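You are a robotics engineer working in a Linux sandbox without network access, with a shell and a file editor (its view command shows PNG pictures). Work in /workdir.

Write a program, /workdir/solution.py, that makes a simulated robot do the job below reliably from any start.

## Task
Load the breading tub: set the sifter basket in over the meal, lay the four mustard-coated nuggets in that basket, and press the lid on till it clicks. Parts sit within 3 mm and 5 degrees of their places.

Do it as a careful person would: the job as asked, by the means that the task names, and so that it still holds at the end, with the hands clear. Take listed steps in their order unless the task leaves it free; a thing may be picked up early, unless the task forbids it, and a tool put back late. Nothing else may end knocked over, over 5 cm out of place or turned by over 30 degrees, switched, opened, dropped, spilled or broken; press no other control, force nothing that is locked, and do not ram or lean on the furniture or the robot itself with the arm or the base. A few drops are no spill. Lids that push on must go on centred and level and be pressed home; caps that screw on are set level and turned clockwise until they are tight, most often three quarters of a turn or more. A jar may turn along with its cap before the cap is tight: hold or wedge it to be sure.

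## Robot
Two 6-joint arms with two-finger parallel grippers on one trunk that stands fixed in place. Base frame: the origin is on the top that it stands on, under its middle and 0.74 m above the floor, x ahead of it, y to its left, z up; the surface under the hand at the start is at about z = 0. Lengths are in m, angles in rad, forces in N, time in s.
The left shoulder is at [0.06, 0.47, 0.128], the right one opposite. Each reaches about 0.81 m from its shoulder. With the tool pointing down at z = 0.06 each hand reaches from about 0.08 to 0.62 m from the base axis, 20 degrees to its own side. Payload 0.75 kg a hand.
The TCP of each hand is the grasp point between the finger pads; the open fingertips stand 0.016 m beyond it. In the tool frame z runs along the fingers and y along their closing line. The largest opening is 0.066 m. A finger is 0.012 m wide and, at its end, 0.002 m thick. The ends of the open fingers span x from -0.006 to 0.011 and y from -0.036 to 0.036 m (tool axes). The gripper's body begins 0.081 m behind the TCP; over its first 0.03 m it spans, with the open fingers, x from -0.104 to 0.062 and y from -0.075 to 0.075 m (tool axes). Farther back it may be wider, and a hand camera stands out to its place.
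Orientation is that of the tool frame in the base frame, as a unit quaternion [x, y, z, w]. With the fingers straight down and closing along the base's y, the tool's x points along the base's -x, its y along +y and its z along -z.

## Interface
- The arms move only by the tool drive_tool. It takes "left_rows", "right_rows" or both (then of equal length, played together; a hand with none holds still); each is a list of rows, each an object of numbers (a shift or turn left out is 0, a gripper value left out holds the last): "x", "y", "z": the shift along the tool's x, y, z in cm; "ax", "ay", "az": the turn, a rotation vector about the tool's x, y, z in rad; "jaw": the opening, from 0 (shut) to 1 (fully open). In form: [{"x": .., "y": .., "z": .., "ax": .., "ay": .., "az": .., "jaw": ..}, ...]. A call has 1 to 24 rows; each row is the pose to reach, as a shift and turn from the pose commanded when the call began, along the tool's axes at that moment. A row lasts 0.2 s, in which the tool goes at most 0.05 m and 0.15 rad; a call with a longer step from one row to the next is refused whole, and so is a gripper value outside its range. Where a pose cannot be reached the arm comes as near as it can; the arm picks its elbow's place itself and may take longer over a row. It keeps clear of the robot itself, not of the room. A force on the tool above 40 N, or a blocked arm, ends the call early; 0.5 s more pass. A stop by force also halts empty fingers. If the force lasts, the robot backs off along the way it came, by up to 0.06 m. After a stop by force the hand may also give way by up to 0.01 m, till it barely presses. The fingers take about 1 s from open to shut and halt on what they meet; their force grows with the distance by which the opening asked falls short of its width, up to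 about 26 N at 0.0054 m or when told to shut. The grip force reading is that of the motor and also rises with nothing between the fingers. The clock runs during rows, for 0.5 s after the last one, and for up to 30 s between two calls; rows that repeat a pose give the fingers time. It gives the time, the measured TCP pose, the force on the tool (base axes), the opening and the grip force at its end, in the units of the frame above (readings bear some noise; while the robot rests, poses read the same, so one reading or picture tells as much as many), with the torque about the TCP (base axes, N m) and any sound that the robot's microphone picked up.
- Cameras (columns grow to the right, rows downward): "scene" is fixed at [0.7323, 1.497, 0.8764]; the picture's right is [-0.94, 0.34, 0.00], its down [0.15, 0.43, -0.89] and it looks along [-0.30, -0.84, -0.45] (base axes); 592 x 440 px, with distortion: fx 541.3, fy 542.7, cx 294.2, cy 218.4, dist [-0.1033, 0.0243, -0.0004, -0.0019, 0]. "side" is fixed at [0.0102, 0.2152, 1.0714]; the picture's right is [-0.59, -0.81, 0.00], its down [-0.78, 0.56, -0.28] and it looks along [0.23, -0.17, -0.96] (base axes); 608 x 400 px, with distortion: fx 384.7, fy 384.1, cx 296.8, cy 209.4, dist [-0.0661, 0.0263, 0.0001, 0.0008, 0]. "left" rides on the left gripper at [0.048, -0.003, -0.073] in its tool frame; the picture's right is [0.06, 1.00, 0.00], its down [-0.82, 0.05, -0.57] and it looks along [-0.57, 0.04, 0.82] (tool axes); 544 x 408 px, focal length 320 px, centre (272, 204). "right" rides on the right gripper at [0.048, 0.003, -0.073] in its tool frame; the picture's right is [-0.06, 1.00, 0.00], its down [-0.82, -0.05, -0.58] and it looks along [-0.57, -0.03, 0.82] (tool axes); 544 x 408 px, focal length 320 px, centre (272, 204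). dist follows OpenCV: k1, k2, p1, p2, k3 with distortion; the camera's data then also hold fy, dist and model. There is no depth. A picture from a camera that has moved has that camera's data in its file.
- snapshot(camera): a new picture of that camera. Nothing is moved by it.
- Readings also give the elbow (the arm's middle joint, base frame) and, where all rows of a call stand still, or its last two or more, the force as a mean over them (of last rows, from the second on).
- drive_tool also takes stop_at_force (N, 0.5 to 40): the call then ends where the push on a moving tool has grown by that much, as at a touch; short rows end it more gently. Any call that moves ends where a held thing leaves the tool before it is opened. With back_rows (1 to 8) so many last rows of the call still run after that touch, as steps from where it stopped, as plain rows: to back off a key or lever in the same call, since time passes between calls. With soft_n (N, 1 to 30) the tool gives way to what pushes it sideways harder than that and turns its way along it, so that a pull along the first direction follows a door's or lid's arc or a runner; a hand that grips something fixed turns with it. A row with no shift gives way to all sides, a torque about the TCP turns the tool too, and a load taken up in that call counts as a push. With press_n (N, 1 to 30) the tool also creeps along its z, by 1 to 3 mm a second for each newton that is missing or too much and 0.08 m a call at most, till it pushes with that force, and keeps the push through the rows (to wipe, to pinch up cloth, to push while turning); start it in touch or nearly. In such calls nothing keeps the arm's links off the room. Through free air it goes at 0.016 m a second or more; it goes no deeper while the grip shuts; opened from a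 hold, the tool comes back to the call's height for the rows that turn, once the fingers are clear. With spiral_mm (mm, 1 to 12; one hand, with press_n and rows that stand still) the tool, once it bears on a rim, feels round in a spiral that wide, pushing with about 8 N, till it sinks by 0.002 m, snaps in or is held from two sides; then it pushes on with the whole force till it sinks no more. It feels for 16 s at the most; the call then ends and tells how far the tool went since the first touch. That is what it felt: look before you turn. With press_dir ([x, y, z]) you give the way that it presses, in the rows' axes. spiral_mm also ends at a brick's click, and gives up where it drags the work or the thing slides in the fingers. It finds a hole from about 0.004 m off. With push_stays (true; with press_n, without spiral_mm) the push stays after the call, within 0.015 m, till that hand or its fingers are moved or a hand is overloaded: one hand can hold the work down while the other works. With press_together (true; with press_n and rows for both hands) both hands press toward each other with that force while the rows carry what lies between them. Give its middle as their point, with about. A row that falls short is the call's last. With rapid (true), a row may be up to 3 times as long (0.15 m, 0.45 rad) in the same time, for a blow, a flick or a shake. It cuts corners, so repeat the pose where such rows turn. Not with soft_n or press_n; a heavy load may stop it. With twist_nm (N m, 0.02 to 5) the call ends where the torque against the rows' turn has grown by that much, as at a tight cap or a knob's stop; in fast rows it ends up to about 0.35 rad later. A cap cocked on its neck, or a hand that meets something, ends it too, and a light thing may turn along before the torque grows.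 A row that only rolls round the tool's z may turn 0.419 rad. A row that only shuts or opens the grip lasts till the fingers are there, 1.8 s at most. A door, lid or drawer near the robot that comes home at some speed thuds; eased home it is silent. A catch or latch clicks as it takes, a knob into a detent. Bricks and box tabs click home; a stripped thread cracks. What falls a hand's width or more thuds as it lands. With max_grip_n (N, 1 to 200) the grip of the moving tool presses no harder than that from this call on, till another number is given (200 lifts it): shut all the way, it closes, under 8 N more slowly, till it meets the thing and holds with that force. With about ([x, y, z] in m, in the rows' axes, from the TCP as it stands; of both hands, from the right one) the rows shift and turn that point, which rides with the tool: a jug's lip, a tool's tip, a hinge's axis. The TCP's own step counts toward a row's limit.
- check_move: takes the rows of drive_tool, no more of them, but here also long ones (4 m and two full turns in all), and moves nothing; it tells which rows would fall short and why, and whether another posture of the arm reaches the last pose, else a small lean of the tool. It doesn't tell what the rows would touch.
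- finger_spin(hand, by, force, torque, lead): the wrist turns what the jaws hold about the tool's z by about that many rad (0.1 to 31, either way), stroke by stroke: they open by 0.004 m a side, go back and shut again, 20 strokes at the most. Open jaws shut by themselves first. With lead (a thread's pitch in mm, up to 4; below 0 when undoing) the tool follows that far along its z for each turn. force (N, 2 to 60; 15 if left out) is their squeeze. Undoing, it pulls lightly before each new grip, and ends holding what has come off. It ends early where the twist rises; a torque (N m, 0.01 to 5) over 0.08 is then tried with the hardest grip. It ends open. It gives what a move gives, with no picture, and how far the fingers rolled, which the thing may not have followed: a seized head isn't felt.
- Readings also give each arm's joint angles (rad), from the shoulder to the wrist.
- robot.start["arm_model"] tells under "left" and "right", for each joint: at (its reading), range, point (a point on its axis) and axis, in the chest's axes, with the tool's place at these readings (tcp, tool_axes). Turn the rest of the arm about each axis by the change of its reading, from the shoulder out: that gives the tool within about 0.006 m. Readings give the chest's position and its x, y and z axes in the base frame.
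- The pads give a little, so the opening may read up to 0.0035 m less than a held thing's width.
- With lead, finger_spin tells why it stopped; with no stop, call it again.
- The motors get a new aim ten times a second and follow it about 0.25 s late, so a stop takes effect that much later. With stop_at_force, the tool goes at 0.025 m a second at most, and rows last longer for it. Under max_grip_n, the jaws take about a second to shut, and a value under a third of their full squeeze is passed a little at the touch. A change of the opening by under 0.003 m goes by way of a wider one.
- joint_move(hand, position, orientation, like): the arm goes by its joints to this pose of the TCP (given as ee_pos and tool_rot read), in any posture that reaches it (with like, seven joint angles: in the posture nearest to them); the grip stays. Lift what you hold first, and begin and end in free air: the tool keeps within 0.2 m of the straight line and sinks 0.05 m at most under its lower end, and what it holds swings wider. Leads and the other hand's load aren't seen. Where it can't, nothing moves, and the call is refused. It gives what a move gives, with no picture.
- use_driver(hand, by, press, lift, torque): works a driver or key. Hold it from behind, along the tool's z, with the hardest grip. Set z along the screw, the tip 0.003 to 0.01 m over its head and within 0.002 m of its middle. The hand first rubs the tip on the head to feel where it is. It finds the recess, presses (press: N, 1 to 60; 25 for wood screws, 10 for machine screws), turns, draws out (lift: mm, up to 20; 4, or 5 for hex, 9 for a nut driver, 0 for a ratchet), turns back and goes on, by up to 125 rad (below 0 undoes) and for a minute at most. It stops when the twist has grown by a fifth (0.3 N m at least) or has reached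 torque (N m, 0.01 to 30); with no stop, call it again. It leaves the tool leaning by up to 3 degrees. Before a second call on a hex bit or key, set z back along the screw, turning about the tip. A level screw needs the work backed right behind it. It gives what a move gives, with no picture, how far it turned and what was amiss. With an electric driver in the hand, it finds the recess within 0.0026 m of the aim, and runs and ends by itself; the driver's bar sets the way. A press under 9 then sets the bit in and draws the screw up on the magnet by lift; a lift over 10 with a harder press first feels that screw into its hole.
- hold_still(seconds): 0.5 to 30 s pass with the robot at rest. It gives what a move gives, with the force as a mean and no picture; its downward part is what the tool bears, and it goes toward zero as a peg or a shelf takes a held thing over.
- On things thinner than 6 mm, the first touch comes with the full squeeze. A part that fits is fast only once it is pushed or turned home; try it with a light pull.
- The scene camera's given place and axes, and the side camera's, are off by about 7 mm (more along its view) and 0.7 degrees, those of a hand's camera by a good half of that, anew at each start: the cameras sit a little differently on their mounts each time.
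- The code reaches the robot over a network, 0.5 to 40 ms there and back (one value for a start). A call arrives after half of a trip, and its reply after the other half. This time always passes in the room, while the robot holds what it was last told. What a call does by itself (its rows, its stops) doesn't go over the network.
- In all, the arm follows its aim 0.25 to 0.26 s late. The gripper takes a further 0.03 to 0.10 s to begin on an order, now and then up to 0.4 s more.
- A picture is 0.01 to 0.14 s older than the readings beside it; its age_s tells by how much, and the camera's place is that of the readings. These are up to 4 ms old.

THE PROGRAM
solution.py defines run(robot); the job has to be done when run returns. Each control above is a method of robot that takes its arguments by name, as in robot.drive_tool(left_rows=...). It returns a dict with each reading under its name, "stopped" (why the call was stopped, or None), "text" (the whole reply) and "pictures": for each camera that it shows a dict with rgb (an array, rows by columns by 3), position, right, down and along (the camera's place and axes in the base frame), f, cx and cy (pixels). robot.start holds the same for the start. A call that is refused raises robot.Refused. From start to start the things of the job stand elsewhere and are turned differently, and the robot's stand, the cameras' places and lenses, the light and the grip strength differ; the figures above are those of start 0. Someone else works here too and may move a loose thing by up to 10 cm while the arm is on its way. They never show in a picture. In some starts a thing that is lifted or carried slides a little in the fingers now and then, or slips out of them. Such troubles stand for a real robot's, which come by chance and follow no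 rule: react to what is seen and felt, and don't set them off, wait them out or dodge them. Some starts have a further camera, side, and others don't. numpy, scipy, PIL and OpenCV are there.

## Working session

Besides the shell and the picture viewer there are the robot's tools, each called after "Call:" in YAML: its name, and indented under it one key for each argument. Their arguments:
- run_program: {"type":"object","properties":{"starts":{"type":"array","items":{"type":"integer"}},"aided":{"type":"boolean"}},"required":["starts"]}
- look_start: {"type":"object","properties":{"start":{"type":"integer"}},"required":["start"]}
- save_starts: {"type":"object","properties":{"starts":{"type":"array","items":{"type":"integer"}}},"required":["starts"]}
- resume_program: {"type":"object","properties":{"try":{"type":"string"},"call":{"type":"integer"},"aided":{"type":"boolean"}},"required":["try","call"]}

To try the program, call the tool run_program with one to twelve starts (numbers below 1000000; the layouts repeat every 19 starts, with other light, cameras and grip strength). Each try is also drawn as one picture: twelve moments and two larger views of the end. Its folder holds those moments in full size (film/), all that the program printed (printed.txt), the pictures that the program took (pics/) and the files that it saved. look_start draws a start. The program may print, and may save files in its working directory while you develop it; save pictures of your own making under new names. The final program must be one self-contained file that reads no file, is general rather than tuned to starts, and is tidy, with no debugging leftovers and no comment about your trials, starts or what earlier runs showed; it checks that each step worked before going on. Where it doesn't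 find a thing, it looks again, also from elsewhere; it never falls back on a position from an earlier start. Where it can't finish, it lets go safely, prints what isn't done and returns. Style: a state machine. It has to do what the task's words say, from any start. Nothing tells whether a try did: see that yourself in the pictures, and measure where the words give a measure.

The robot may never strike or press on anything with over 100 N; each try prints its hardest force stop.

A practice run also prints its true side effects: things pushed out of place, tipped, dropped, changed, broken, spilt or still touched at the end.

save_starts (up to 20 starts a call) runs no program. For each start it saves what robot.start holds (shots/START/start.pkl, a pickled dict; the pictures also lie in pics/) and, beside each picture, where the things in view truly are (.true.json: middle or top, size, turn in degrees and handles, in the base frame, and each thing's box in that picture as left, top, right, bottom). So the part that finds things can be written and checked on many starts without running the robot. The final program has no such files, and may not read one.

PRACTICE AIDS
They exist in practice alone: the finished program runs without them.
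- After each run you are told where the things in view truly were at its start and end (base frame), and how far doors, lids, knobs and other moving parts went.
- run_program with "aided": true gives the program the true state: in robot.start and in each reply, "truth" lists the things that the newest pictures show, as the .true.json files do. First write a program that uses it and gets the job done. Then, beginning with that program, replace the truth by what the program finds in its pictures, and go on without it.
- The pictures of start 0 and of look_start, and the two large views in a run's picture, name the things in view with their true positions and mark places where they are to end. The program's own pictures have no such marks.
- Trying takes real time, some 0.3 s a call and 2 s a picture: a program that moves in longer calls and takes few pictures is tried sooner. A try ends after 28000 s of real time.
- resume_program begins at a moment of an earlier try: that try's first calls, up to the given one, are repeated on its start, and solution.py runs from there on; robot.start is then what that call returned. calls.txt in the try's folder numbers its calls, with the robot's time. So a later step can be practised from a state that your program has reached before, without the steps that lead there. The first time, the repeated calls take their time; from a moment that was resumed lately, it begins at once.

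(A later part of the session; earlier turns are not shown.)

```bash
cd /workdir; cat src/50_job.py
```

```text
# ---------------------------------------------------------------- the job

NUGGETS = 4
CARRY_Z = 0.16            # a hand this high passes over everything, with its load
DISH_FLOOR = 0.005
LOOKOUTS = ((0.26, -0.34), (0.26, -0.46), (0.34, -0.22), (0.3, 0.06), (0.14, -0.3), (0.46, -0.3), (0.22, -0.5),
            (0.34, -0.5), (0.14, 0.14), (0.46, -0.06), (0.34, 0.22), (0.26, 0.5), (0.22, 0.38))   # cover the table
FIRST_LOOK = {TUB: (0.28, -0.08), BASKET: (0.28, 0.16), LID: (0.32, 0.42), DISH: LOOKOUTS[0]}


class State(Enum):
    GET_READY, ASSESS, TAKE_BASKET, SET_BASKET, TAKE_NUGGET, LAY_NUGGET, TAKE_LID, SET_LID, PRESS_LID, \
        HAND_OVER, RECOVER, GIVE_UP, WITHDRAW, END = range(14)


@dataclass
class Load:
    """What a hand holds: its middle and its level axes in the tool's axes, and the grip's width."""
    arm: Arm
    kind: object
    middle: np.ndarray
    axes: np.ndarray
    width: float

    @property
    def held(self):
        return self.arm.width > 0.4 * self.width and self.arm.width < OPENING - 0.002

    def level_frame(self, heading):
        """The tool's axes that hold it level with the camera looking toward heading."""
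        return turn(UP * (heading - heading_and_lean(self.axes.T)[0])) @ self.axes.T


class Job:
    """The states of the job; each returns the next one or raises Setback."""

    def __init__(self, robot):
        self.rig = Rig(robot)
        self.load = None
        self.tub = self.dish = None
        self.parts = {}           # basket and lid, as last seen
        self.inside = set()       # those of them that are in or on the tub
        self.laid = []            # nuggets in the basket, from the middle of its foot
        self.loose = []           # nuggets elsewhere
        self.missed = []          # grasps that failed
        self.shift = np.zeros(3)  # the basket from its seat, as measured from above
        self.watched = None       # the tub's foot in the watching hand's view
        self.surveys = Counter()  # how often each lookout was searched for nuggets
        self.settings = 0         # how often the basket was set down in the tub
        self.delivered = 0        # nuggets let go in the basket
        self.table_bare = False   # no loose nugget was found anywhere
        self.setbacks = Counter() # by the state in which they came
        self.state = State.GET_READY

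    @property
    def swing(self):
        """How far round to look from: each setback in a state makes it look from another side."""
        return (0.0, 0.4, -0.4)[self.setbacks[self.state] % 3]

    # ------------------------------------------------------------ getting about

    def rise(self, arm):
        if arm.position[2] < CARRY_Z - 0.012:
            for z in (min(arm.position[2] + 0.06, CARRY_Z), CARRY_Z):
                arm.move(arm.nearest(at_height(arm.position, z), arm.frame), speed=0.1)

    def travel(self, arm, position, frame):
        """Up, across and down."""
        self.rise(arm)
        if position[2] < CARRY_Z - 0.012:
            arm.move(arm.nearest(at_height(position, CARRY_Z), frame), frame)
        arm.move(position, frame)

    def park(self, arm):
        heading = -0.15 * np.sign(arm.shoulder[1])
        loaded = self.load and self.load.arm is arm
        frame = self.load.level_frame(heading) if loaded else tool_frame(heading)
        position = arm.nearest(at_height(arm.shoulder + 0.32 * level(heading), CARRY_Z + 0.02), frame)
        if norm(arm.position - position) > 0.03:
            self.travel(arm, position, frame)

    def free_arms(self, point):
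        """The empty hands, the nearer to point first."""
        arms = [arm for arm in self.rig.arms if not (self.load and self.load.arm is arm)]
        return sorted(arms, key=lambda arm: apart(arm.shoulder, point))

    def view(self, arms, target, distance, swing=0.0, ahead=0.33):
        """A picture of target from as steeply above as one of the arms can take it, or None."""
        for slant, arm, aside in itertools.product((0.12, 0.25, 0.4, 0.55, 0.7, 0.85), arms, (1.0, 0.5, 0.0)):
            heading = arm.azimuth(target) + aside * swing
            position, frame = vantage(target, distance, slant, heading, ahead)
            hand = position + hand_points(OPENING) @ frame.T
            if (position[2] > CARRY_Z - 0.012 and arm.reaches(position, frame, 0.02)
                    and min(off_robot(hand, arm).min(), off_far_side(hand, np.zeros(3)).min()) > 0.01):
                self.park(self.rig.other(arm))
                self.travel(arm, position, frame)
                return arm.look()
        return None

    def survey(self, lookouts):
        """Pictures of the table from each lookout, then again from another side."""
        for swing, lookout in itertools.product((0.0, -0.6), lookouts):
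            target = at_height(lookout, 0.0)
            picture = self.view(self.free_arms(target), target, 0.37, swing, 0.36)
            if picture:
                yield picture, target, 0.27

    def search(self, shape, last, distance):
        """Pictures, each with the point that it is aimed at and the reach of the search round that:
        of where a part last was, then of everywhere."""
        for swing, farther in ((self.swing, 0.0), (0.5 - self.swing, 0.07)) if last is not None else ():
            picture = self.view(self.free_arms(last), last, distance + farther, swing)
            if picture:
                yield picture, at_height(last, 0.0), 0.13
        first = FIRST_LOOK[shape] if last is None else last
        yield from self.survey(sorted((first, *LOOKOUTS), key=lambda lookout: apart(lookout, first)))

    # ------------------------------------------------------------ looking at things

    def read_tub(self, picture, near, half):
        """Find the tub in a picture from above and note what is in it; returns whether it was found."""
        for shape in sorted((TUB, BASKET, LID), key=lambda shape: shape not in (self.inside or {TUB})):
            pose = find_round(picture, shape, Pose(near + shape.seat * UP), half)
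            if pose is None or pose.foot[2] < 0.6 * shape.seat and shape is not TUB:
                continue
            self.tub = Pose(pose.up(-shape.seat), pose.axis)
            if shape is TUB:
                self.inside, self.laid = set(), []
                return True
            self.parts[shape] = pose
            self.inside = {BASKET} if shape is BASKET else self.inside | {LID}
            if abs(self.tub.foot[2]) > 0.025 or pose.tilt > 0.15:
                self.tub = Pose(at_height(self.tub.foot, 0.0))
            elif shape is BASKET:
                self.tub = tub_round(picture, pose, shape.seat) or self.tub
                self.shift = (pose.foot - self.tub.up(shape.seat)) @ self.tub.frame
                nuggets = self.nuggets_in(picture, pose)
                self.laid = self.laid if self.load and len(nuggets) < len(self.laid) else nuggets
            return True
        return False

    @staticmethod
    def nuggets_in(picture, basket):
        nuggets = find_nuggets(picture.seen_from(basket.foot, basket.frame), BASKET_FLOOR * UP, 0.07, smears=False)
        return [nugget for nugget in nuggets if norm(nugget.foot[:2]) < 0.072]

    def nuggets_outside(self, picture, centre, half):
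        """The nuggets in a picture that are on the table or in the dish."""
        nuggets = find_nuggets(picture, at_height(centre, DISH_FLOOR / 2), half)
        sights = [picture.on_plane(picture.project(nugget.foot + NUGGET.height * UP), 0.052) for nugget in nuggets]
        return [nugget for nugget, sight in zip(nuggets, sights)
                if apart(sight, self.tub.foot) > 0.085 and nugget.foot[0] < 0.62]

    def note_loose(self, nuggets):
        self.loose = nuggets + [old for old in self.loose if all(apart(old.foot, new.foot) > 0.04 for new in nuggets)]

    @property
    def basket_seated(self):
        basket = self.parts[BASKET]
        return abs(basket.foot[2] - self.tub.up(BASKET.seat)[2]) < 0.008 and angle_between(basket.axis, self.tub.axis) < 0.08

    @property
    def basket_full(self):
        return len(self.laid) >= NUGGETS or self.delivered >= NUGGETS and self.table_bare

    def room(self, arm, target, nuggets=()):
        """A function that gives the clearance of points from the things on the table."""
        cylinders = [(self.tub.foot, RIM_OUTER + 0.006, RIM_Z + 0.004)] if apart(self.tub.foot, target) > 0.05 else []
        cylinders += [(pose.foot, shape.radius + 0.006, shape.height) for shape, pose in self.parts.items()
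                      if shape not in self.inside and apart(pose.foot, target) > 0.05]

        def clearance(points):
            return np.min([off_robot(points, arm) + 0.004, off_far_side(points, target) + 0.004,
                           *(off_cylinder(points, *cylinder) for cylinder in cylinders),
                           *(off_nugget(points, nugget) for nugget in nuggets),
                           *([off_dish(points, self.dish, target)] if self.dish else [])], axis=0)
        return clearance

    # ------------------------------------------------------------ states: deciding

    def get_ready(self):
        for arm in self.rig.arms:
            arm.reset_aim()
            arm.look()
            self.park(arm)
        return State.ASSESS

    def find_tub(self):
        """Look into the tub from close above."""
        for _ in range(3):
            last = at_height(self.tub.foot, 0.05) if self.tub else None
            if not any(self.read_tub(*sight) for sight in self.search(TUB, last, 0.25)):
                break
            if last is not None and apart(last, self.tub.foot) < 0.04:
                return
        raise Setback("the tub isn't to be seen")

    def assess(self):
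        """Choose the next step from what is in the tub."""
        self.find_tub()
        if LID in self.inside and self.rig.clicked:
            return State.WITHDRAW
        self.rig.clicked = False
        if LID in self.inside:
            self.inside.remove(LID)
            return State.TAKE_LID
        if BASKET in self.inside and not self.basket_seated:
            self.inside.remove(BASKET)
        centred = norm(self.shift[:2]) < 0.002 + 0.0002 * (self.settings - 1 + self.basket_full)
        if BASKET not in self.inside or not centred and (self.basket_full or not self.laid):
            return State.TAKE_BASKET
        return State.TAKE_LID if self.basket_full else State.TAKE_NUGGET

    # ------------------------------------------------------------ states: basket and lid

    def lean_at_tub(self, arm, shape):
        """The least lean with which this arm can bring the part into the tub, or None."""
        outward = arm.azimuth(self.tub.foot)
        for spare, lean in itertools.product((0.05, 0.03, 0.016), np.arange(0.2, 0.66, 0.05)):
            if all(arm.reaches(at_height(self.tub.foot, z + shape.grip_height), leaning(outward, lean), spare)
                   for z in (shape.seat, 0.11)):
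                return lean
        return None

    def knob_grasp(self, arm, shape, knob, lean):
        """Tool axes with this lean for taking a knob, or None."""
        room = self.room(arm, knob)
        for swing in sorted(np.arange(-2.4, 2.5, 0.4) * np.sign(arm.shoulder[1]) - 0.01, key=abs):
            frame = leaning(arm.azimuth(knob) + swing, lean)
            if (arm.reaches(knob, frame, 0.02) and arm.reaches(knob - 0.14 * frame[:, 2], frame, 0.02)
                    and room(knob + hand_points(OPENING) @ frame.T).min() > 0.008):
                return frame
        return None

    def locate(self, shape):
        """Look for the basket or the lid."""
        last = self.parts.pop(shape, None)
        for picture, near, half in self.search(shape, last and last.foot, 0.34):
            pose = find_round(picture, shape, Pose(near), half + 0.08)
            if pose:
                self.parts[shape] = pose
                return pose
        raise Setback(f"the {shape.name} isn't to be seen")

    def take_round(self, shape):
        pose = self.parts[shape] if shape in self.inside else self.locate(shape)
        knob = pose.up(shape.grip_height)
        ways = [(arm, self.lean_at_tub(arm, shape)) for arm in self.free_arms(knob)]
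        ways = [way for way in ways if way[1]] + [(arm, lean) for arm, _ in ways for lean in (0.2, 0.5, -0.2)]
        for arm, lean in ways:
            frame = self.knob_grasp(arm, shape, knob, lean)
            if frame is not None:
                break
        else:
            raise Setback(f"neither hand can reach the {shape.name}")
        if shape in self.inside:
            self.watch_tub(arm, frame)
        else:
            self.park(self.rig.other(arm))
        self.travel(arm, knob - 0.14 * frame[:, 2], frame)
        sightings = []
        for distance in (0.07, 0.035):
            pose = find_round(arm.look(), shape, pose, 0.1)
            if pose is None or apart(pose.up(shape.grip_height), knob) > 0.04:
                raise Setback(f"the {shape.name} isn't where it was")
            self.parts[shape], knob = pose, pose.up(shape.grip_height)
            sightings.append(knob)
            arm.move(knob - distance * frame[:, 2], frame, speed=0.1)
        knob = knob + np.clip(sightings[1] - sightings[0], -0.008, 0.008)
        arm.move(knob - 0.025 * frame[:, 2], frame, speed=0.06, jaw=shape.knob + 0.028, within=0.0025)
        if arm.lower(knob, frame) > 0.008:
            raise Setback(f"the fingers met the {shape.name}'s knob")
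        arm.grip(0, max_grip_n=200)
        if abs(arm.width - shape.knob) > 0.004:
            raise Setback(f"the fingers missed the {shape.name}'s knob")
        self.load = Load(arm, shape, -shape.grip_height * frame.T @ pose.axis, frame.T @ pose.frame, arm.width)
        if shape not in self.inside:
            del self.parts[shape]

    def take_basket(self):
        self.take_round(BASKET)
        return State.SET_BASKET

    def take_lid(self):
        self.take_round(LID)
        return State.SET_LID

    def post_watcher(self, watcher, holder_hand):
        """Put the free hand where its camera sees the tub from the side, clear of the other hand."""
        target = at_height(self.tub.foot, RIM_Z)
        swings = sorted(np.arange(-3, 4) * 0.2, key=lambda swing: abs(swing - self.swing))
        for distance, swing in itertools.product((0.3, 0.34, 0.38, 0.43), swings):
            position, frame = vantage(target, distance, 0.87, watcher.azimuth(target) + swing, 0.45)
            hand = position + hand_points(OPENING) @ frame.T
            if (watcher.reaches(position, frame, 0.015) and off_robot(hand, watcher).min() > 0.02
                    and np.linalg.norm(hand[:, None] - holder_hand, axis=-1).min() > 0.07):
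                return self.travel(watcher, position, frame)
        raise Setback("the free hand finds no place to watch from")

    def watch_tub(self, holder, frame):
        """Find the tub in the view of the hand that will watch the holder come in with these tool axes.
< truncated lines 304-365 >
...t(self):
        steps = [(0.054, 0.002), (0.046, 0.0012), (0.041, 0.0009), (0.0385, 0.001)]
        if BASKET not in self.inside:
            if not self.bring_to_tub():
                return State.HAND_OVER
            steps = [(0.106, 0.0025), (0.07, 0.003), *steps]
        self.servo(steps)
        self.settings += 1
        self.inside.add(BASKET)
        self.let_go(BASKET.knob + 0.016)
        return State.ASSESS

    def set_lid(self):
        if not self.bring_to_tub():
            return State.HAND_OVER
        self.servo([(0.108, 0.002), (0.101, 0.0012), (0.096, 0.0011), (0.084, 0.0025)])
        self.inside.add(LID)
        self.parts[LID] = Pose(self.tub.up(LID.seat), self.tub.axis)
        return State.PRESS_LID

    def press_lid(self):
        """Push straight down, a little harder each time, till the lid clicks."""
        arm = self.load.arm
        resting, newton, idle = arm.aim, arm.pushing_down(), arm.push
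        for push in np.arange(3, 46, 3):
            stopped = arm.drive([arm.aim + newton * 1.5, resting + newton * push, resting + newton * push])
            if self.rig.clicked or stopped or abs(arm.push - idle) > 33:
                break
        if not stopped:
            arm.drive(list(np.linspace(arm.aim, resting, 7)[1:]))
        if not self.rig.clicked:
            raise Setback("the lid didn't click")
        self.let_go(OPENING)
        return State.ASSESS

    # ------------------------------------------------------------ states: nuggets

    def look_over_dish(self):
        """Find the dish from high above, where all its rim shows, and note the nuggets round it."""
        for picture, near, _ in itertools.islice(self.search(DISH, self.dish and self.dish.foot, 0.37), 5):
            self.note_loose(self.nuggets_outside(picture, near, 0.27))
            dish = find_dish(picture, near, 0.16)
            if dish:
                last, self.dish = self.dish, dish
                return last is not None and apart(last.foot, dish.foot) < 0.03
        return True

    def next_nugget(self):
        """Look at a loose nugget from close above; returns it and its neighbours, or nothing."""
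        pictures = self.survey(sorted(LOOKOUTS, key=self.surveys.__getitem__))
        while True:
            while not self.loose:
                picture, near, half = next(pictures, (None, None, None))
                if picture is None:
                    return []
                self.surveys[tuple(near[:2])] += 1
                self.note_loose(self.nuggets_outside(picture, near, half))
            last = self.loose.pop(0).foot
            picture = self.view(self.free_arms(last), at_height(last, 0.0), 0.26, self.swing)
            nuggets = self.nuggets_outside(picture, last, 0.13) if picture else []
            if nuggets:
                nuggets.sort(key=lambda nugget: apart(nugget.foot, last))
                self.dish = self.dish and refit_dish(picture, self.dish, nuggets[0].foot)
                for nugget in nuggets:
                    nugget.foot[2] = DISH_FLOOR if self.dish and beyond_rim(nugget.foot, self.dish) < 0 else 0.0
                self.note_loose(nuggets)
                return nuggets

    def choose_grasp(self, nugget, others):
        """The cheapest grasp that an arm can make, by preference an arm that also reaches the tub."""
        choices = []
        for arm in self.rig.arms:
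            if apart(arm.shoulder, nugget.foot) < 0.7:
                extra = max(apart(arm.shoulder, self.tub.foot) - 0.57, 0) * 400
                for way in nugget_grasps(arm, nugget, self.room(arm, nugget.foot, others)):
                    way.cost += extra + 6 * sum(way.resembles(failed) for failed in self.missed)
                    choices.append((arm, way))
        refused = -np.inf         # the most room from the robot that has proved too little
        for arm, way in sorted(choices, key=lambda choice: choice[1].cost):
            poses = [(way.back(0.12), way.frame), (way.back(-0.004), way.frame)]
            if way.clearance < -0.008 or not all(arm.reaches(*pose, 0.02) for pose in poses):
                continue
            margin = off_robot(way.position + hand_points(OPENING)[20:] @ way.frame.T, arm).min()
            if margin > 0.04 or margin > refused + 0.001 and arm.allows(poses):
                return arm, way
            refused = max(refused, margin)
        raise Setback("no hand finds room round a nugget")

    def take_nugget(self):
        if not (self.loose and self.dish and apart(self.loose[0].foot, self.dish.foot) > 0.3):
            any(self.look_over_dish() for _ in range(3))
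        nuggets = self.next_nugget()
        self.table_bare = not nuggets
        if self.table_bare:
            return State.ASSESS if self.basket_full else State.GIVE_UP
        nugget, *others = nuggets
        self.loose.append(self.loose.pop(0))
        arm, grasp = self.choose_grasp(nugget, others)
        self.missed.append(grasp)
        self.park(self.rig.other(arm))
        self.travel(arm, grasp.back(0.12), grasp.frame)
        seen, position, frame = self.close_in(arm, nugget, grasp)
        if arm.lower(position, frame) > 0.009:
            raise Setback("the fingers met something on their way round the nugget")
        end_to_end = abs(grasp.frame[:, 1] @ level(nugget.heading)) > 0.7
        arm.grip(0, max_grip_n=4 if end_to_end else 12)
        if not (0.045 < arm.width < 0.063 if end_to_end else 0.017 < arm.width < 0.045):
            raise Setback("the fingers missed the nugget")
        if end_to_end:
            self.slide_clear(arm, nugget, grasp, others)
            return State.TAKE_NUGGET
        self.missed.pop()
        self.loose.pop()
        heading = heading_and_lean(frame)[0]
        heading += np.pi * (abs(wrap(seen.heading - heading)) > np.pi / 2)
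        middle = frame.T @ (seen.foot + NUGGET.height * UP - arm.position) * [1, 0, 1]
        self.load = Load(arm, NUGGET, middle, frame.T @ turn(UP * heading), arm.width)
        self.rise(arm)
        return State.LAY_NUGGET

    @staticmethod
    def close_in(arm, nugget, grasp):
        """Come down on a nugget in two looks; returns it and the grasp's pose, corrected by what they show."""
        seen = None
        for distance, opening in ((0.048, None), (0.028, grasp.opening)):
            found = find_nuggets(arm.look(), (seen or nugget).foot, 0.014 if seen else 0.03,
                                 seen and seen.heading, smears=nugget.foot[2] > 0)
            turned = wrap(2 * (found[0].heading - nugget.heading)) / 2 if found else np.inf
            if abs(turned) > 0.3:
                raise Setback("the nugget isn't where it was")
            drift = np.clip(0.65 * (found[0].foot - seen.foot), -0.005, 0.005) if seen else 0.0
            seen = Spot(found[0].foot + drift, found[0].heading, found[0].score)
            position, frame = seen.foot + turn(UP * turned) @ (grasp.position - nugget.foot), turn(UP * turned) @ grasp.frame
            arm.move(position - distance * frame[:, 2], frame, speed=0.08, jaw=opening, within=opening and 0.0012)
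        return seen, position, frame

    def slide_clear(self, arm, nugget, grasp, others):
        """A nugget held end to end would slip out if lifted: slide it to where it can be taken across."""
        hand = grasp.position + hand_points(OPENING) @ grasp.frame.T
        for shift in roomier_shifts(nugget, hand, self.room(arm, nugget.foot, others)):
            goal = arm.position + shift
            if abs(goal[1]) < 0.57 and arm.reaches(goal, arm.frame) and arm.allows([(goal, arm.frame)]):
                self.loose.insert(0, Spot(self.loose.pop().foot + shift, nugget.heading, nugget.score))
                arm.move(goal + 0.001 * UP, speed=0.04)
                break
        arm.grip(OPENING)
        self.rise(arm)

    def look_past_nugget(self):
        """A picture with the held nugget left out; notes whether that has slid in the fingers."""
        load, arm = self.load, self.load.arm
        if not load.held:
            raise Setback("the nugget has slipped out")
        picture = arm.look()
        own = picture.seen_from(arm.position + arm.frame @ load.middle, arm.frame @ load.axes)
        found = find_nuggets(own, -NUGGET.height * UP, 0.02, heading=0.0, smears=False)
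        slide = at_height(found[0].foot, 0.0) if found else np.zeros(3)
        if abs((load.axes @ slide)[0]) > 0.004:
            load.middle = load.middle + load.axes @ slide * [1, 0, 1]
        own.hide(slide + np.r_[NUGGET.points(20, -0.004) + 0.006 * UP, NUGGET.points(20, -0.002) - 0.002 * UP])
        return picture

    def choose_place(self, quarters, headings):
        arm, basket = self.load.arm, self.parts[BASKET]
        ways = nugget_places((self.load.middle, self.load.axes), min(arm.width + 0.011, OPENING), arm.azimuth(basket.foot),
                             quarters, headings, self.laid, (self.tub.foot - basket.foot) @ basket.frame)
        foot = at_height(basket.foot, BASKET.seat)
        for way in ways:
            if way.cost < 60 and all(arm.reaches(foot + way.position + rise * UP, way.frame, 0.018) for rise in (0, 0.07)):
                return way
        return None

    def lay_nugget(self):
        arm = self.load.arm
        self.look_past_nugget()
        quarters = free_quarters(self.laid, arm.azimuth(self.tub.foot) + np.pi / 4)
        place = self.choose_place(quarters, np.arange(24) * np.pi / 12)
        if place is None:
            return State.HAND_OVER
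        self.park(self.rig.other(arm))
        expected = self.parts[BASKET]
        self.travel(arm, arm.nearest(at_height(expected.foot, BASKET.seat) + overlook(place), place.frame), place.frame)
        for rise, find in ((0.053, find_round), (0.0, follow_round)):
            basket = find(self.look_past_nugget(), BASKET, expected)
            if basket is None or apart(basket.foot, expected.foot) > 0.035:
                self.find_tub()
                raise Setback("the basket isn't where it was")
            self.parts[BASKET], self.tub = basket, Pose(basket.up(-BASKET.seat), basket.axis)
            middle = place.position + place.frame @ self.load.middle
            heading = bearing(place.frame @ self.load.axes[:, 0])
            place = self.choose_place([quarters[np.abs(wrap(quarters - bearing(middle))).argmin()]], [heading]) or place
            foot = arm.position + (basket.foot - arm.position) @ basket.frame   # the tilt seen is the hand's own
            position, frame = foot + place.position, basket.frame @ place.frame
            if rise:
                arm.move(arm.nearest(position + rise * UP, frame), frame, speed=0.08)
                expected = Pose(arm.position + basket.frame @ (foot - arm.position), basket.axis)
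        if arm.lower(position, frame) > 0.026:
            raise Setback("the nugget met something on its way into the basket")
        self.delivered += 1
        self.let_go(place.opening)
        return State.ASSESS

    # ------------------------------------------------------------ states: when things go otherwise

    def note_below(self):
        """Expect the load on the table under the hand."""
        arm, kind = self.load.arm, self.load.kind
        foot = at_height(arm.position + arm.frame @ self.load.middle, 0.0)
        if kind is NUGGET:
            self.note_loose([Spot(foot, 0.0, 1.0)])
            self.delivered += apart(foot, self.tub.foot) < RIM_INNER
        else:
            self.parts[kind] = Pose(foot)
            self.inside.discard(kind)

    def put_down(self):
        """Set the load on a free patch of the table, in reach of both hands if there is one."""
        arm, kind = self.load.arm, self.load.kind
        radius = 0.06 if kind is NUGGET else kind.radius
        room, spots = self.room(arm, np.zeros(3), self.loose), []
        for x, y in itertools.product(np.arange(0.12, 0.46, 0.02), np.arange(-0.5, 0.5, 0.02)):
            spot = np.array([x, y, 0.0])
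            frame = self.load.level_frame(arm.azimuth(spot))
            position = spot + (NUGGET.height if kind is NUGGET else 0.0) * UP - frame @ self.load.middle
            clear = min(room(spot + 0.005 * UP), beyond_rim(spot, self.dish) if self.dish else 1.0) - radius
            far = max(apart(spot, self.rig.other(arm).shoulder) - 0.5, 0)
            spots.append((far - 8 * min(clear, 0.025), position, frame))
        for _, position, frame in sorted(spots, key=lambda spot: spot[0]):
            if arm.reaches(position, frame, 0.02) and arm.reaches(at_height(position, CARRY_Z), frame):
                break
        self.park(self.rig.other(arm))
        self.travel(arm, position + 0.035 * UP, frame)
        arm.lower(position, frame)
        self.note_below()
        self.let_go(min(arm.width + 0.02, OPENING))

    def hand_over(self):
        self.put_down()
        return State.ASSESS

    def recover(self):
        """Get both hands into free air, then go on with the load if it is still held."""
        self.rig.call("hold_still", seconds=1.0)
        if self.load and not self.load.held:
            self.note_below()
            self.load = None
        for arm in self.rig.arms:
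            loaded = self.load and self.load.arm is arm
            if loaded and self.load.kind in self.inside:
                self.let_go(self.load.width + 0.016)
            elif not loaded and arm.width < OPENING - 0.002:
                arm.grip(min(arm.width + 0.012, OPENING))
            self.rise(arm)
            arm.reset_aim()
            if not (self.load and self.load.arm is arm):
                arm.grip(OPENING)
        if self.load is None:
            return State.ASSESS
        return {NUGGET: State.LAY_NUGGET, BASKET: State.SET_BASKET, LID: State.SET_LID}[self.load.kind]

    def give_up(self):
        undone = [step for step, done in (("set the basket in the tub", BASKET in self.inside),
                                          (f"lay {NUGGETS - len(self.laid)} more nugget(s) in it", self.basket_full),
                                          ("press the lid on", self.rig.clicked)) if not done]
        print("Not done:", "; ".join(undone) or "check the result")
        if self.load and self.load.held:
            self.put_down()
        return State.WITHDRAW

    def withdraw(self):
        for arm in self.rig.arms:
            self.park(arm)
        return State.END


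def run(robot):
    job, visits = Job(robot), Counter()
    while job.state is not State.END:
        visits[job.state] += 1
        if visits[job.state] > (60 if job.state in (State.ASSESS, State.RECOVER) else 24):
            job.state = State.GIVE_UP
        try:
            job.state = getattr(job, job.state.name.lower())()
        except Setback as setback:
            print(f"{job.state.name}: {setback}")
            job.setbacks[job.state] += 1
            job.state = State.END if job.state in (State.GIVE_UP, State.WITHDRAW) else State.RECOVER
```

```bash
cd /workdir; sed -n 300,368p src/50_job.py; cat dev/hook.py; cat show.py; cat dev/ed.py
```

```text
        raise Setback("the free hand finds no place to watch from")

    def watch_tub(self, holder, frame):
        """Find the tub in the view of the hand that will watch the holder come in with these tool axes.

        From the side the clear tub is hard to place, so a basket in it stands for it."""
        watcher, last = self.rig.other(holder), at_height(self.tub.foot, 0.0)
        shape, shift = (BASKET, at_height(self.shift, 0.0)) if BASKET in self.inside else (TUB, 0.0)
        self.park(holder)
        self.post_watcher(watcher, last + 0.13 * UP + hand_points(0.03) @ frame.T)
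        picture = watcher.look()
        pose = find_round(picture, shape, Pose(last + shape.seat * UP), 0.06)
        if pose is None or pose.score < 0.6 or pose.tilt > 0.2 or apart(last, pose.foot) > 0.04:
            self.find_tub()
            raise Setback("the watching hand doesn't see the tub where it was")
        self.tub = Pose(pose.foot - pose.frame @ (shape.seat * UP + shift), pose.axis)
        self.watched = fit_rings(picture, [FOOT], self.tub, (2.5, 2, 1.5), (0.01, 1e-4, 1e-4))

    def bring_to_tub(self):
        """Hold the part over the tub in the other hand's view; returns whether it is in reach."""
        holder = self.load.arm
        frame = self.load.level_frame(holder.azimuth(self.tub.foot))
        if not holder.reaches(at_height(self.tub.foot, 0.105 + self.load.kind.grip_height), frame, 0.006):
            return False
        self.watch_tub(holder, frame)
        self.travel(holder, holder.nearest(at_height(self.tub.foot, CARRY_Z + 0.005), frame), frame)
        return True

    def servo(self, steps):
        """Lead the held part down through steps of (height of its foot, error allowed) while it is watched."""
        holder, shape, tub, base = self.load.arm, self.load.kind, self.tub, self.watched
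        steps, error = list(steps), tub.foot[2] * UP
        for tries in range(30):
            picture = self.rig.other(holder).look()
            foot = fit_rings(picture, [FOOT], base, (4, 2.5, 2, 1.5), (0.01, 1e-4, 1e-4))
            if foot.count < 0.5 * base.count:
                raise Setback("the tub has moved")
            seat = tub.up(shape.seat) + foot.foot - base.foot
            expected = holder.position + holder.frame @ self.load.middle
            part = find_round(picture, shape, Pose(expected + error, tub.axis), 0.05)
            if part is None:
                raise Setback(f"the held {shape.name} isn't to be seen")
            error = part.foot - expected
            offset, tilt = (part.foot - seat) @ tub.frame, angle_between(part.axis, tub.axis)
            self.load.axes = holder.frame.T @ aligning(UP, part.axis @ tub.frame)
            height, allowed = steps[0]
            if norm(offset[:2]) < allowed + tries * 3e-5 and tilt < 0.02 and offset[2] + shape.seat < height + 0.003:
                steps.pop(0)
                if not steps:
                    return
                height = steps[0][0]
            levelling = aligning(part.axis @ tub.frame, UP)
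            shift = (seat - part.up(shape.grip_height)) @ tub.frame + (height - shape.seat + shape.grip_height) * UP
            frame = levelling @ holder.frame
            path = holder.route(holder.nearest(holder.position + shift, frame), frame, 0.05)
            holder.follow(path, touching=height <= shape.seat + 0.002)
        raise Setback(f"the {shape.name} won't line up with the tub")

    def let_go(self, opening):
        """Open a little, leave upward, then open wide."""
        arm, self.load = self.load.arm, None
        arm.grip(opening)
        self.rise(arm)
        arm.grip(OPENING)

    def set_basket(self):
        steps = [(0.054, 0.002), (0.046, 0.0012), (0.041, 0.0009), (0.0385, 0.001)]
        if BASKET not in self.inside:
            if not self.bring_to_tub():


# ================= development hook
import pickle, sys, time as _time
np.set_printoptions(precision=1,suppress=True,linewidth=200)
LOG=[]; TRUTH={}; NUG=[]; NAMES={'tub':'breading tub','basket':'sifter basket','lid':'breading tub lid'}; TAG=['']; JOB=[]; VERB=1
def mm(v): return np.round(np.asarray(v)*1000,1)
TRACE=open('trace.txt','w',buffering=1); _print=print
def note(*a): _print(*a,file=TRACE)
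def print(*a): note('!!',*a); _print('[%d t=%.0f]'%(len(LOG)-1,JOB[0].rig.reply['time']),*a)
def say(*a): note('   [%d]'%(len(LOG)-1),*a)
def note_truth(r):
    NUG[:]=[t for t in r.get('truth') or [] if 'nugget' in t['name']]
    for t in r.get('truth') or []:
        if 'nugget' not in t['name']: TRUTH[t['name']]=t
def true_foot(name):
    t=TRUTH.get(NAMES[name]); return at_height(t['centre'],t['foot_top_z'][0]) if t else np.full(3,np.nan)
def trel(name): return ('true',mm(true_foot(name)-true_foot('tub')),TRUTH.get(NAMES[name],{}).get('tilt')) if TRUTH else ()
def install(job):
    rig=job.rig; robot=rig.robot; note_truth(robot.start); snap=robot.snapshot; JOB[:]=[job]
    def snapshot(camera):
        r=snap(camera=camera); note_truth(r)
        arm=getattr(rig,camera,None); f=sys._getframe(2); names=[]
        while f and len(names)<3: names.append(f.f_code.co_name); f=f.f_back
        LOG.append(dict(cam=camera,shot=r['pictures'][camera],truth=r.get('truth'),tag=TAG[0]+' '+names[0],last={k:v for k,v in rig.reply.items() if k not in('pictures','arm_model')},mount=arm and arm.mount,load=job.load and (job.load.arm.name,job.load.middle.copy(),job.load.axes.copy()),tub=job.tub,parts={k.name:v for k,v in job.parts.items()}))
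        return r
    robot.snapshot=snapshot
def wrap_(owner,name,after):
    g=globals() if owner is None else None
    f=g[name] if g else getattr(owner,name)
    def w(*a,**k):
        r=f(*a,**k); after(r,*a,**k); return r
    if g: g[name]=w
    else: setattr(owner,name,w)
wrap_(Job,'__init__',lambda r,job,robot: install(job))
def _state(name):
    f=getattr(Job,name)
    def w(job):
        TAG[0]=name; note(name.upper(),'t=%.0f'%job.rig.reply['time'],'cpu %.0f'%_time.process_time()); return f(job)
    setattr(Job,name,w)
for _s in State:
    if _s is not State.END: _state(_s.name.lower())
def _tub(r,job,*a,**k):
    if not r: return say('no tub')
    say('tub',mm(job.tub.foot),'%.2f'%job.tub.score,[s.name for s in job.inside],*((mm(job.shift),'tilt %.1f'%np.degrees(job.parts[BASKET].tilt),*trel('basket'),'laid',['%.0f@%.0f s%.2f'%(norm(n.foot[:2])*1e3,np.degrees(bearing(n.foot)),n.score) for n in job.laid]) if BASKET in job.inside and BASKET in job.parts else ()))
wrap_(Job,'read_tub',_tub)
wrap_(Job,'watch_tub',lambda r,job,*a: say('watched',mm(job.tub.foot),'tilt %.1f'%np.degrees(job.tub.tilt),job.watched.count))
def _round(r,pic,shape,near,half=0):
    job=JOB[0]; c=sys._getframe(2).f_code.co_name
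    if c=='servo' and r: say(shape.name,'seen',mm((r.foot-job.tub.foot)@job.tub.frame),'tilt %.1f s%.2f'%(np.degrees(angle_between(r.axis,job.tub.axis)),r.score),*trel(shape.name))
    elif c!='read_tub': say(c,shape.name,*((mm(r.foot),'tilt %.1f s%.2f n%d'%(np.degrees(r.tilt),r.score,r.count)) if r else ('none',)))
wrap_(None,'find_round',_round)
wrap_(None,'find_nuggets',lambda r,*a,**k: sys._getframe(2).f_code.co_name!='nuggets_in' and say(sys._getframe(2).f_code.co_name,['%s %.0f s%.2f'%(mm(n.foot[:2]),np.degrees(n.heading),n.score) for n in r]))
wrap_(None,'follow_round',lambda r,*a: say('follow',*((mm(r.foot),'tilt %.1f s%.2f n%d'%(np.degrees(r.tilt),r.score,r.count)) if r else ('none',))))
wrap_(None,'roomier_shifts',lambda r,*a: say('slide',mm(r[0])))
wrap_(None,'refit_dish',lambda r,*a,**k: say('refit','%s %.0f s%.2f'%(mm(r.foot[:2]),np.degrees(r.heading),r.score)))
wrap_(None,'find_dish',lambda r,*a,**k: say('dish',r and ('%s %.0f s%.2f'%(mm(r.foot[:2]),np.degrees(r.heading),r.score))))
def _way(w):
    if w is None: return 'none'
    h,l=heading_and_lean(w.frame); return '%s head %.0f lean %s open %.0f clear %.1f cost %.1f'%(mm(w.position),np.degrees(h),np.degrees(l),w.opening*1e3,w.clearance*1e3,w.cost)
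wrap_(Job,'choose_grasp',lambda r,*a: say('grasp',r[0].name,_way(r[1])))
wrap_(Job,'choose_place',lambda r,*a: say('place',_way(r)))
wrap_(Arm,'lower',lambda r,arm,p,f: say('lower',arm.name,'short',mm(r),'miss',mm(arm.position-p),arm.reading('wrist_force')))
wrap_(Arm,'grip',lambda r,arm,o,**k: o==0 and say('grip',arm.name,mm(arm.width),arm.reading('gripper_force')))
def _call(r,rig,control,**k):
    if r.get('heard') or r.get('stopped'): say('heard',r.get('heard'),'stopped',r.get('stopped'))
    if TAG[0]=='press_lid' and JOB[0].load: a=JOB[0].load.arm; say('press',mm(a.position),a.reading('wrist_force'))
wrap_(Rig,'call',_call)
_run=run
def run(robot):
    try: _run(robot)
    finally: _print('pictures',len(LOG),'cpu %.0f'%_time.process_time()); pickle.dump([{k:(dict(v.__dict__) if isinstance(v,Pose) else {a:dict(b.__dict__) for a,b in v.items()} if k=='parts' else v) for k,v in e.items()} for e in LOG],open('log.pkl','wb'))
import sys
exec(open('/workdir/dev/lib.py').read())
L=pickle.load(open(glob.glob(f'/workdir/runs/{sys.argv[1]}*/log.pkl')[0],'rb'))
idx=[int(i) for i in sys.argv[2:]] or range(len(L))
ims=[label(L[i]['shot']['rgb'][:,:,::-1],f"{i} {L[i]['cam']} {L[i]['tag']}") for i in idx]
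cols=3 if len(ims)<=9 else 4 if len(ims)<=16 else 6
if cols>3: ims=[cv2.resize(i,None,fx=3/cols,fy=3/cols,interpolation=cv2.INTER_AREA) for i in ims]
sheet(ims,min(cols,len(ims)))
def sub(path, old, new):
    s=open(path).read(); assert s.count(old)==1, (path, old, s.count(old)); open(path,'w').write(s.replace(old,new))
def block(path, a, b, new):
    s=open(path).read(); assert s.count(a)==1,(a,s.count(a)); i=s.index(a); j=s.index(b,i) if b else len(s); open(path,'w').write(s[:i]+new+s[j:])
J='src/50_job.py'; A='src/20_arm.py'; F='src/35_food.py'; P='src/40_plan.py'; V='src/30_vision.py'; H='dev/hook.py'
```

```bash
cd /workdir; cat src/30_vision.py
```

```text
# ---------------------------------------------------------------- pictures

TIP_CORNERS = np.array([[0.0075, -1, 0.0155], [-0.0022, -1, 0.0155],
                        [0.0075, 1, 0.0155], [-0.0022, 1, 0.0155]])   # y in half openings


def disc(radius):
    return cv2.getStructuringElement(cv2.MORPH_ELLIPSE, (2 * radius + 1,) * 2)


class Picture:
    """A hand camera's picture, placed where the arm's readings say that it was taken."""

    def __init__(self, shot, mount=np.zeros(3)):
        self.rgb = np.ascontiguousarray(shot["rgb"])
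        self.axes = Rotation.from_matrix([shot["right"], shot["down"], shot["along"]]).as_matrix()
        self.eye = shot["position"] + mount @ self.axes
        self.focal, self.middle = shot["f"], np.array([shot["cx"], shot["cy"]]) - 0.5
        red, green, blue = np.log(self.rgb.astype(np.float32) + 12).transpose(2, 0, 1)
        light = (red + green + blue) / 3
        self.maps = {"light": light, "white": np.minimum(red, blue), "red": red - green,
                     "grey": blue - red, "pink": red - 1.5 * green + 0.5 * blue + 0.25 * light}
        yellow = ((green - blue > 0.62) & (red > green - 0.05) & (red - green < 0.6)).astype(np.uint8)
        dark = cv2.GaussianBlur(self.rgb, (0, 0), 0.7).max(2) < 62
        self.dark = cv2.morphologyEx(dark.astype(np.uint8), cv2.MORPH_OPEN, np.ones((5, 5)))
        labels, _ = ndimage.label(self.dark)
        border = np.r_[labels[150:, 0], labels[150:, -1], labels[-1]]
        robot = np.isin(labels, border[border > 0]).astype(np.uint8)
        self.open = np.pad(1 - cv2.dilate(robot, disc(3))[3:-3, 3:-3], 3)
        mustard = cv2.morphologyEx(cv2.morphologyEx(yellow, cv2.MORPH_OPEN, disc(2)), cv2.MORPH_CLOSE, disc(7))
        self.clear = self.open & ~cv2.dilate(mustard, disc(4))

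    def seen_from(self, origin, frame):
        """The same picture, placed in other axes."""
        picture = copy.copy(self)
        picture.eye, picture.axes = (self.eye - origin) @ frame, self.axes @ frame
        return picture

    def project(self, points):
        seen = (points - self.eye) @ self.axes.T
        return seen[..., :2] / np.maximum(seen[..., 2:], 1e-3) * self.focal + self.middle

    def slopes(self, points, normals):
        """Pixels by which each point's image moves along its normal for a shift of the point."""
        seen = (points - self.eye) @ self.axes.T
        depth = -(normals * seen[:, :2]).sum(1) / seen[:, 2]
        return np.c_[normals, depth] * (self.focal / seen[:, 2:]) @ self.axes

    def on_plane(self, pixels, z):
        rays = np.insert((np.asarray(pixels, float) - self.middle) / self.focal, 2, 1.0, axis=-1) @ self.axes
        return self.eye + rays * (z - self.eye[2]) / np.minimum(rays[..., 2:], -1e-3)

    @staticmethod
    def sample(image, pixels):
        flat = np.clip(pixels, -9, 9999).astype(np.float32).reshape(len(pixels), -1, 2)
        values = cv2.remap(image, flat, None, cv2.INTER_LINEAR, borderMode=cv2.BORDER_REPLICATE)
        return values.reshape(pixels.shape[:-1] + image.shape[2:])

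    def shows(self, pixels, mustard=False):
        return self.sample(self.open if mustard else self.clear, pixels) > 0

    def hide(self, points):
        """Leave out of round fits what lies behind the hull of these points."""
        cv2.fillConvexPoly(self.clear, cv2.convexHull(np.int32(self.project(points))), 0)

    def plan_view(self, centre, half, cell):
        """A level grid round centre: its points and their pixels."""
        steps = np.arange(-half, half + cell / 2, cell)
        grid = centre + np.stack([*np.meshgrid(steps, steps), np.zeros((len(steps),) * 2)], -1)
        return grid, self.project(grid)


def camera_offset(picture, tcp, frame, opening):
    """How far the camera sits off its given place, from the corners of the open fingertips."""
    labels, _ = ndimage.label(picture.dark)
    seen = []
    for sign, patch in ((1, labels[200:260, :120]), (-1, labels[200:260, -120:])):
        if not patch.any():
            return None
        rows, columns = np.nonzero(labels[:215] == np.bincount(patch[patch > 0]).argmax())
        for score in (0.6 * sign * columns - rows, sign * columns + 0.1 * rows):
            seen.append([columns[score.argmax()], rows[score.argmax()]])
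    corners = tcp + TIP_CORNERS * [1, opening / 2, 1] @ frame.T
    shift = np.zeros(3)
    for _ in range(4):
        miss = (seen - picture.project(corners + shift)).ravel()
        slopes = picture.slopes(np.repeat(corners + shift, 2, 0), np.tile(np.eye(2), (4, 1)))
        shift += np.linalg.lstsq(slopes, miss, rcond=None)[0]
    return -picture.axes @ shift if np.abs(miss).max() < 5 and norm(shift) < 0.02 else None


# ---------------------------------------------------------------- round parts

@dataclass(frozen=True)
class Ring:
    """A circular edge of a part: the named map falls (sign 1) or rises on the way outward."""
    radius: float
    height: float
    map: str
    sign: int = 1
    span: tuple = (-99.0, 99.0)   # outward slopes of the line of sight at which it is an edge
    fine: bool = False       # used only once the fit is close
    under: tuple = ()        # radius and height of an opening that it is seen through


@dataclass(frozen=True)
class Shape:
    name: str
    rings: tuple
    radius: float
    height: float
    grip_height: float = 0.0
    knob: float = 0.0        # the knob's diameter
    seat: float = 0.0        # height of its foot in the loaded tub
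    sure: float = 0.72       # a score that only a right fit reaches


@dataclass
class Pose:
    """A round part: the middle of its foot and its axis; score is the share of edges found."""
    foot: np.ndarray
    axis: np.ndarray = field(default_factory=UP.copy)
    score: float = 0.0
    count: int = 0

    def up(self, height):
        return self.foot + height * self.axis

    @property
    def frame(self):
        return aligning(UP, self.axis)

    @property
    def tilt(self):
        return angle_between(self.axis, UP)


FINE_REACHES = (5, 3.5, 2.5, 2, 1.5)      # pixels searched across the edges, round by round
FAR, NEAR = (-99.0, 0.0), (0.0, 99.0)
RIM_Z, RIM_INNER, RIM_OUTER = 0.092, 0.0875, 0.0905
RIM = (Ring(0.0905, RIM_Z, "grey", 1, FAR), Ring(0.0875, 0.0917, "grey", -1, NEAR),
       Ring(0.0876, 0.0915, "grey", -1, (-0.9, 0.0), fine=True))
FOOT = Ring(0.0764, 0.0025, "grey", 1, (0.4, 99.0))
MEAL = Ring(0.0756, 0.0224, "pink", under=(0.0775, 0.037))
TUB = Shape("tub", (MEAL, *RIM, FOOT), RIM_OUTER, RIM_Z)
GRID = tuple(Ring(0.0289 + 0.00943 * i + edge, 0.0039, "white", sign, fine=True, under=(0.0775, 0.028))
             for i in range(5) for edge, sign in ((0.0, 1), (0.0046, -1)))
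BASKET_RIM = (Ring(0.0825, 0.028, "white", 1, FAR), Ring(0.0785, 0.0277, "white", -1))
BASKET = Shape("basket", (*BASKET_RIM, Ring(0.0825, 0.0015, "white", 1, NEAR), *GRID),
               0.0825, 0.048, grip_height=0.042, knob=0.023, seat=0.038)
LID = Shape("lid", (Ring(0.0948, 0.012, "red", 1, FAR), Ring(0.0946, -0.0015, "red", 1, NEAR),
                    Ring(0.0949, 0.0098, "light", 1, (0.25, 99.0), fine=True)),
            0.0975, 0.04, grip_height=0.033, knob=0.032, seat=0.085, sure=0.92)


def ring_edges(picture, pose, ring, reach):
    """Search across a ring. Returns its points in the part's axes, their normals in the picture,
    the edge pixels, and which of them are real edges."""
    angles = np.linspace(0, 2 * np.pi, 120 if ring.radius > 0.072 else 45, endpoint=False)
    outward = np.c_[np.cos(angles), np.sin(angles), 0 * angles]
    local = outward * ring.radius + UP * ring.height
    swing = pose.frame
    to_eye = (picture.eye - pose.foot) @ swing - local
    slope = (to_eye * outward).sum(1) / np.maximum(to_eye[:, 2], 0.01)
    keep = (ring.span[0] < slope) & (slope <= ring.span[1])
    if ring.under:
        passing = local + to_eye * (ring.under[1] - ring.height) / np.maximum(to_eye[:, 2:], 1e-4)
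        keep &= np.hypot(passing[:, 0], passing[:, 1]) < ring.under[0]
    tangents = np.cross(UP, outward)
    points = pose.foot + local @ swing.T
    pixels = picture.project(points)
    keep &= picture.shows(pixels) & ((points - picture.eye) @ picture.axes[2] > 0.02)
    if not keep.any():
        return np.zeros((0, 3)), np.zeros((0, 2)), np.zeros((0, 2)), np.zeros(0, bool)
    local, points, pixels = local[keep], points[keep], pixels[keep]
    along = picture.project(points + 1e-4 * tangents[keep] @ swing.T) - pixels
    along /= np.linalg.norm(along, axis=1, keepdims=True)
    normals = along[:, ::-1] * [1, -1]
    normals *= np.sign((picture.slopes(points, normals) * (outward[keep] @ swing.T)).sum(1))[:, None]
    steps = np.arange(-reach - 1, reach + 1.1, 0.5)
    comb = (pixels[:, None, None] + steps[:, None, None] * normals[:, None, None]
            + np.arange(-2, 3)[:, None] * along[:, None, None])
    profile = picture.sample(picture.maps[ring.map], comb).mean(2)
    fall = ndimage.gaussian_filter1d(ring.sign * (profile[:, :-2] - profile[:, 2:]), 1.0, axis=1)
    best = fall[:, 1:-1].argmax(1) + 1
    before, peak, after = (fall[np.arange(len(best)), best + i] for i in (-1, 0, 1))
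    offset = steps[best + 1] + 0.25 * (before - after) / np.minimum(before - 2 * peak + after, -1e-6)
    real = (peak >= before) & (peak >= after) & (peak > 0.012)
    return local, normals, pixels + offset[:, None] * normals, real


def fit_rings(picture, rings, guess, reaches, slack=(0.1, 0.03, 0.15)):
    """Fit a round part to its edges; slack is how far it may lie from guess: aside, up, tilted."""
    pose = Pose(guess.foot.copy(), guess.axis.copy())
    stiffness = 1 / np.array(slack)[[0, 0, 1, 2, 2]] ** 2
    for reach in reaches:
        used = [ring for ring in rings if reach <= 2.5 or not ring.fine]
        found = [ring_edges(picture, pose, ring, reach) for ring in used]
        local, normals, edges, real = (np.concatenate(part) for part in zip(*found))
        if real.sum() < 15:
            return Pose(pose.foot, pose.axis)
        for scale in np.maximum(reach / np.array([2, 3, 4, 6, 8]), 0.35):
            arms = local @ pose.frame.T
            miss = ((edges - picture.project(pose.foot + arms)) * normals).sum(1)
            slopes = picture.slopes(pose.foot + arms, normals)
            jacobian = np.c_[slopes, np.cross(arms, slopes)[:, :2]]
            weights = real / (1 + (miss / scale) ** 2) ** 1.5
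            back = np.r_[guess.foot - pose.foot, np.cross(pose.axis, guess.axis)[:2]]
            step = np.linalg.solve(jacobian.T * weights @ jacobian + np.diag(stiffness),
                                   jacobian.T @ (weights * miss) + stiffness * back)
            pose.foot, pose.axis = pose.foot + step[:3], turn([*step[3:], 0]) @ pose.axis
    pose.count = int((real & (np.abs(miss) < 0.9)).sum())
    pose.score = pose.count / len(real)
    return pose


def centre_votes(picture, name, centre, half, cell, order, profile):
    """Peaks (vote, point) near centre of how well the edges of a map, seen from above, point to there.

    Order 1 asks for a rise toward the point, order 4 for rings and spokes round it; profile weighs
    the edges by their distance."""
    grid, pixels = picture.plan_view(centre, half + 0.11, cell)
    shown = ndimage.binary_erosion(picture.shows(pixels), iterations=2)
    rows, columns = np.gradient(cv2.GaussianBlur(picture.sample(picture.maps[name], pixels), (0, 0), 1.0))
    size = np.hypot(rows, columns)
    edges = np.exp(1j * order * np.arctan2(rows, columns)) * shown * size / (size + 0.012 * order)
    x, y = np.meshgrid(*[np.arange(-int(0.108 / cell), int(0.108 / cell) + 1) * cell] * 2)
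    kernel = profile(np.hypot(x, y)) * np.exp(-1j * order * np.arctan2(y, x))
    votes = signal.fftconvolve(edges, kernel / np.abs(kernel).sum(), "same").real
    votes[radius_from(grid, centre) > half] = 0
    peaks = (votes == ndimage.maximum_filter(votes, int(0.033 / cell))) & (votes > 0.06 / order)
    return list(zip(votes[peaks], grid[peaks]))


def strongest(peaks, count):
    return [point for _, point in sorted(peaks, key=lambda peak: -peak[0])[:count]]


def looks_like(picture, shape, pose):
    """Whether the colour inside the fitted outline suits the part."""
    points = pose.up(shape.rings[0].height) + np.array(
        [level(a) * r for a in np.linspace(0, 6.2, 40) for r in (0.03, 0.045, 0.055, 0.065)]) @ pose.frame.T
    pixels = picture.project(points)
    pixels = pixels[picture.shows(pixels)]
    if len(pixels) < 20:
        return False
    colours = np.log(picture.sample(picture.rgb, pixels) + 12.0)
    if shape is BASKET:
        brightest = colours[np.argsort(-colours[:, 2])[:len(colours) // 5]]
        return np.ptp(np.median(brightest, 0)) < 0.3 and colours[:, 2].std() > 0.1
    redness, yellowness = -np.diff(colours).T
    if shape is LID:
        return np.percentile(redness, 85) > 0.6
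    return -0.03 < np.median(redness) < 0.5 and np.median(yellowness) < 0.4


def bell(radius, width):
    return lambda r: np.exp(-((r - radius) / width) ** 2)


def seen_at(picture, near, point, height):
    """The pose that has point this high on its axis. A rise from near is put down to the camera's tilt."""
    ahead = at_height(point - picture.eye, 0.0)
    slope = (point - near.up(height))[2] * ahead / (ahead @ ahead + 0.08**2)
    axis = unit(near.axis - slope)
    return Pose(point - height * axis, axis)


def basket_guesses(picture, near, half):
    """Rough poses of the basket, from where its grid and then its white rim point to, at several heights."""
    floor, rim = GRID[0].height, BASKET.rings[0].height
    peaks = centre_votes(picture, "white", near.up(floor), half, 0.001, 4, lambda r: 1.0 * (abs(r - 0.045) < 0.025))
    for point, rise in itertools.product(strongest(peaks, 2), (0, -10, 10, -20, 20, -32, 32)):
        guess = seen_at(picture, near, picture.on_plane(picture.project(point), point[2] + rise / 1000), floor)
        yield fit_rings(picture, BASKET_RIM, guess, (11, 8, 5), (0.03, 0.015, 0.04))
        yield guess
    peaks = []
    for rise in np.arange(-4, 5) * 0.007:
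        peaks += centre_votes(picture, "white", near.up(rim + rise), half, 0.0014, 1,
                              lambda r: bell(0.083, 0.002)(r) - bell(0.078, 0.002)(r))
    for point in strongest(peaks, 5):
        yield fit_rings(picture, BASKET_RIM, seen_at(picture, near, point, rim), (11, 8, 5), (0.03, 0.015, 0.04))


def disc_guesses(picture, shape, near, half):
    """Rough fits of a part that shows as a disc of its own colour."""
    ring, peaks = shape.rings[0], []
    for rise in (0.0, 0.014, -0.014, 0.028, -0.028):
        peaks += centre_votes(picture, ring.map, near.up(ring.height + rise), half, 0.003, 1, bell(ring.radius, 0.005))
    for point in [near.up(ring.height)] + strongest(peaks, 6):
        guess = seen_at(picture, near, point, ring.height)
        for reaches in ((8, 6), (20, 14, 10)):
            pose = fit_rings(picture, shape.rings, guess, reaches, (0.1, 0.015, 0.03))
            yield fit_rings(picture, shape.rings, pose, (7, 5), (0.1, 0.03, 0.05))


def find_round(picture, shape, near, half=0.05):
    """The best fit of a shape within half of a pose, or None."""
    best = None
    guesses = (basket_guesses(picture, near, half + 0.02) if shape is BASKET
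               else disc_guesses(picture, shape, near, half + 0.02))
    for guess in itertools.chain([near], guesses):
        pose = fit_rings(picture, shape.rings, guess, FINE_REACHES)
        if (pose.score > 0.55 and pose.count > 40 and pose.tilt < 0.6 and -0.04 < pose.foot[2] < 0.2
                and looks_like(picture, shape, pose) and (best is None or pose.count > best.count)):
            best = pose
            if best.score > shape.sure:
                break
    return best


def follow_round(picture, shape, expected):
    """The pose of a part that may hardly show but is expected within a few millimetres, or None."""
    fits = [fit_rings(picture, shape.rings, Pose(expected.foot + offset, expected.axis), (9, *FINE_REACHES),
                      (0.003, 0.0003, 0.003)) for offset in (0.0, *(0.003 * level(a) for a in range(6)))]
    best = max(fits, key=lambda pose: pose.count)
    return best if best.score > 0.36 and best.count > 30 else None


def tub_round(picture, part, seat):
    """The tub's pose from its rim and foot, given a part that sits in it."""
    guess = Pose(part.up(-seat), part.axis)
    tub = fit_rings(picture, (*RIM, FOOT), guess, (6, 4, 2.5, 2, 1.5), (0.01, 0.002, 0.01))
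    return tub if tub.score > 0.4 and tub.count > 40 else None
```

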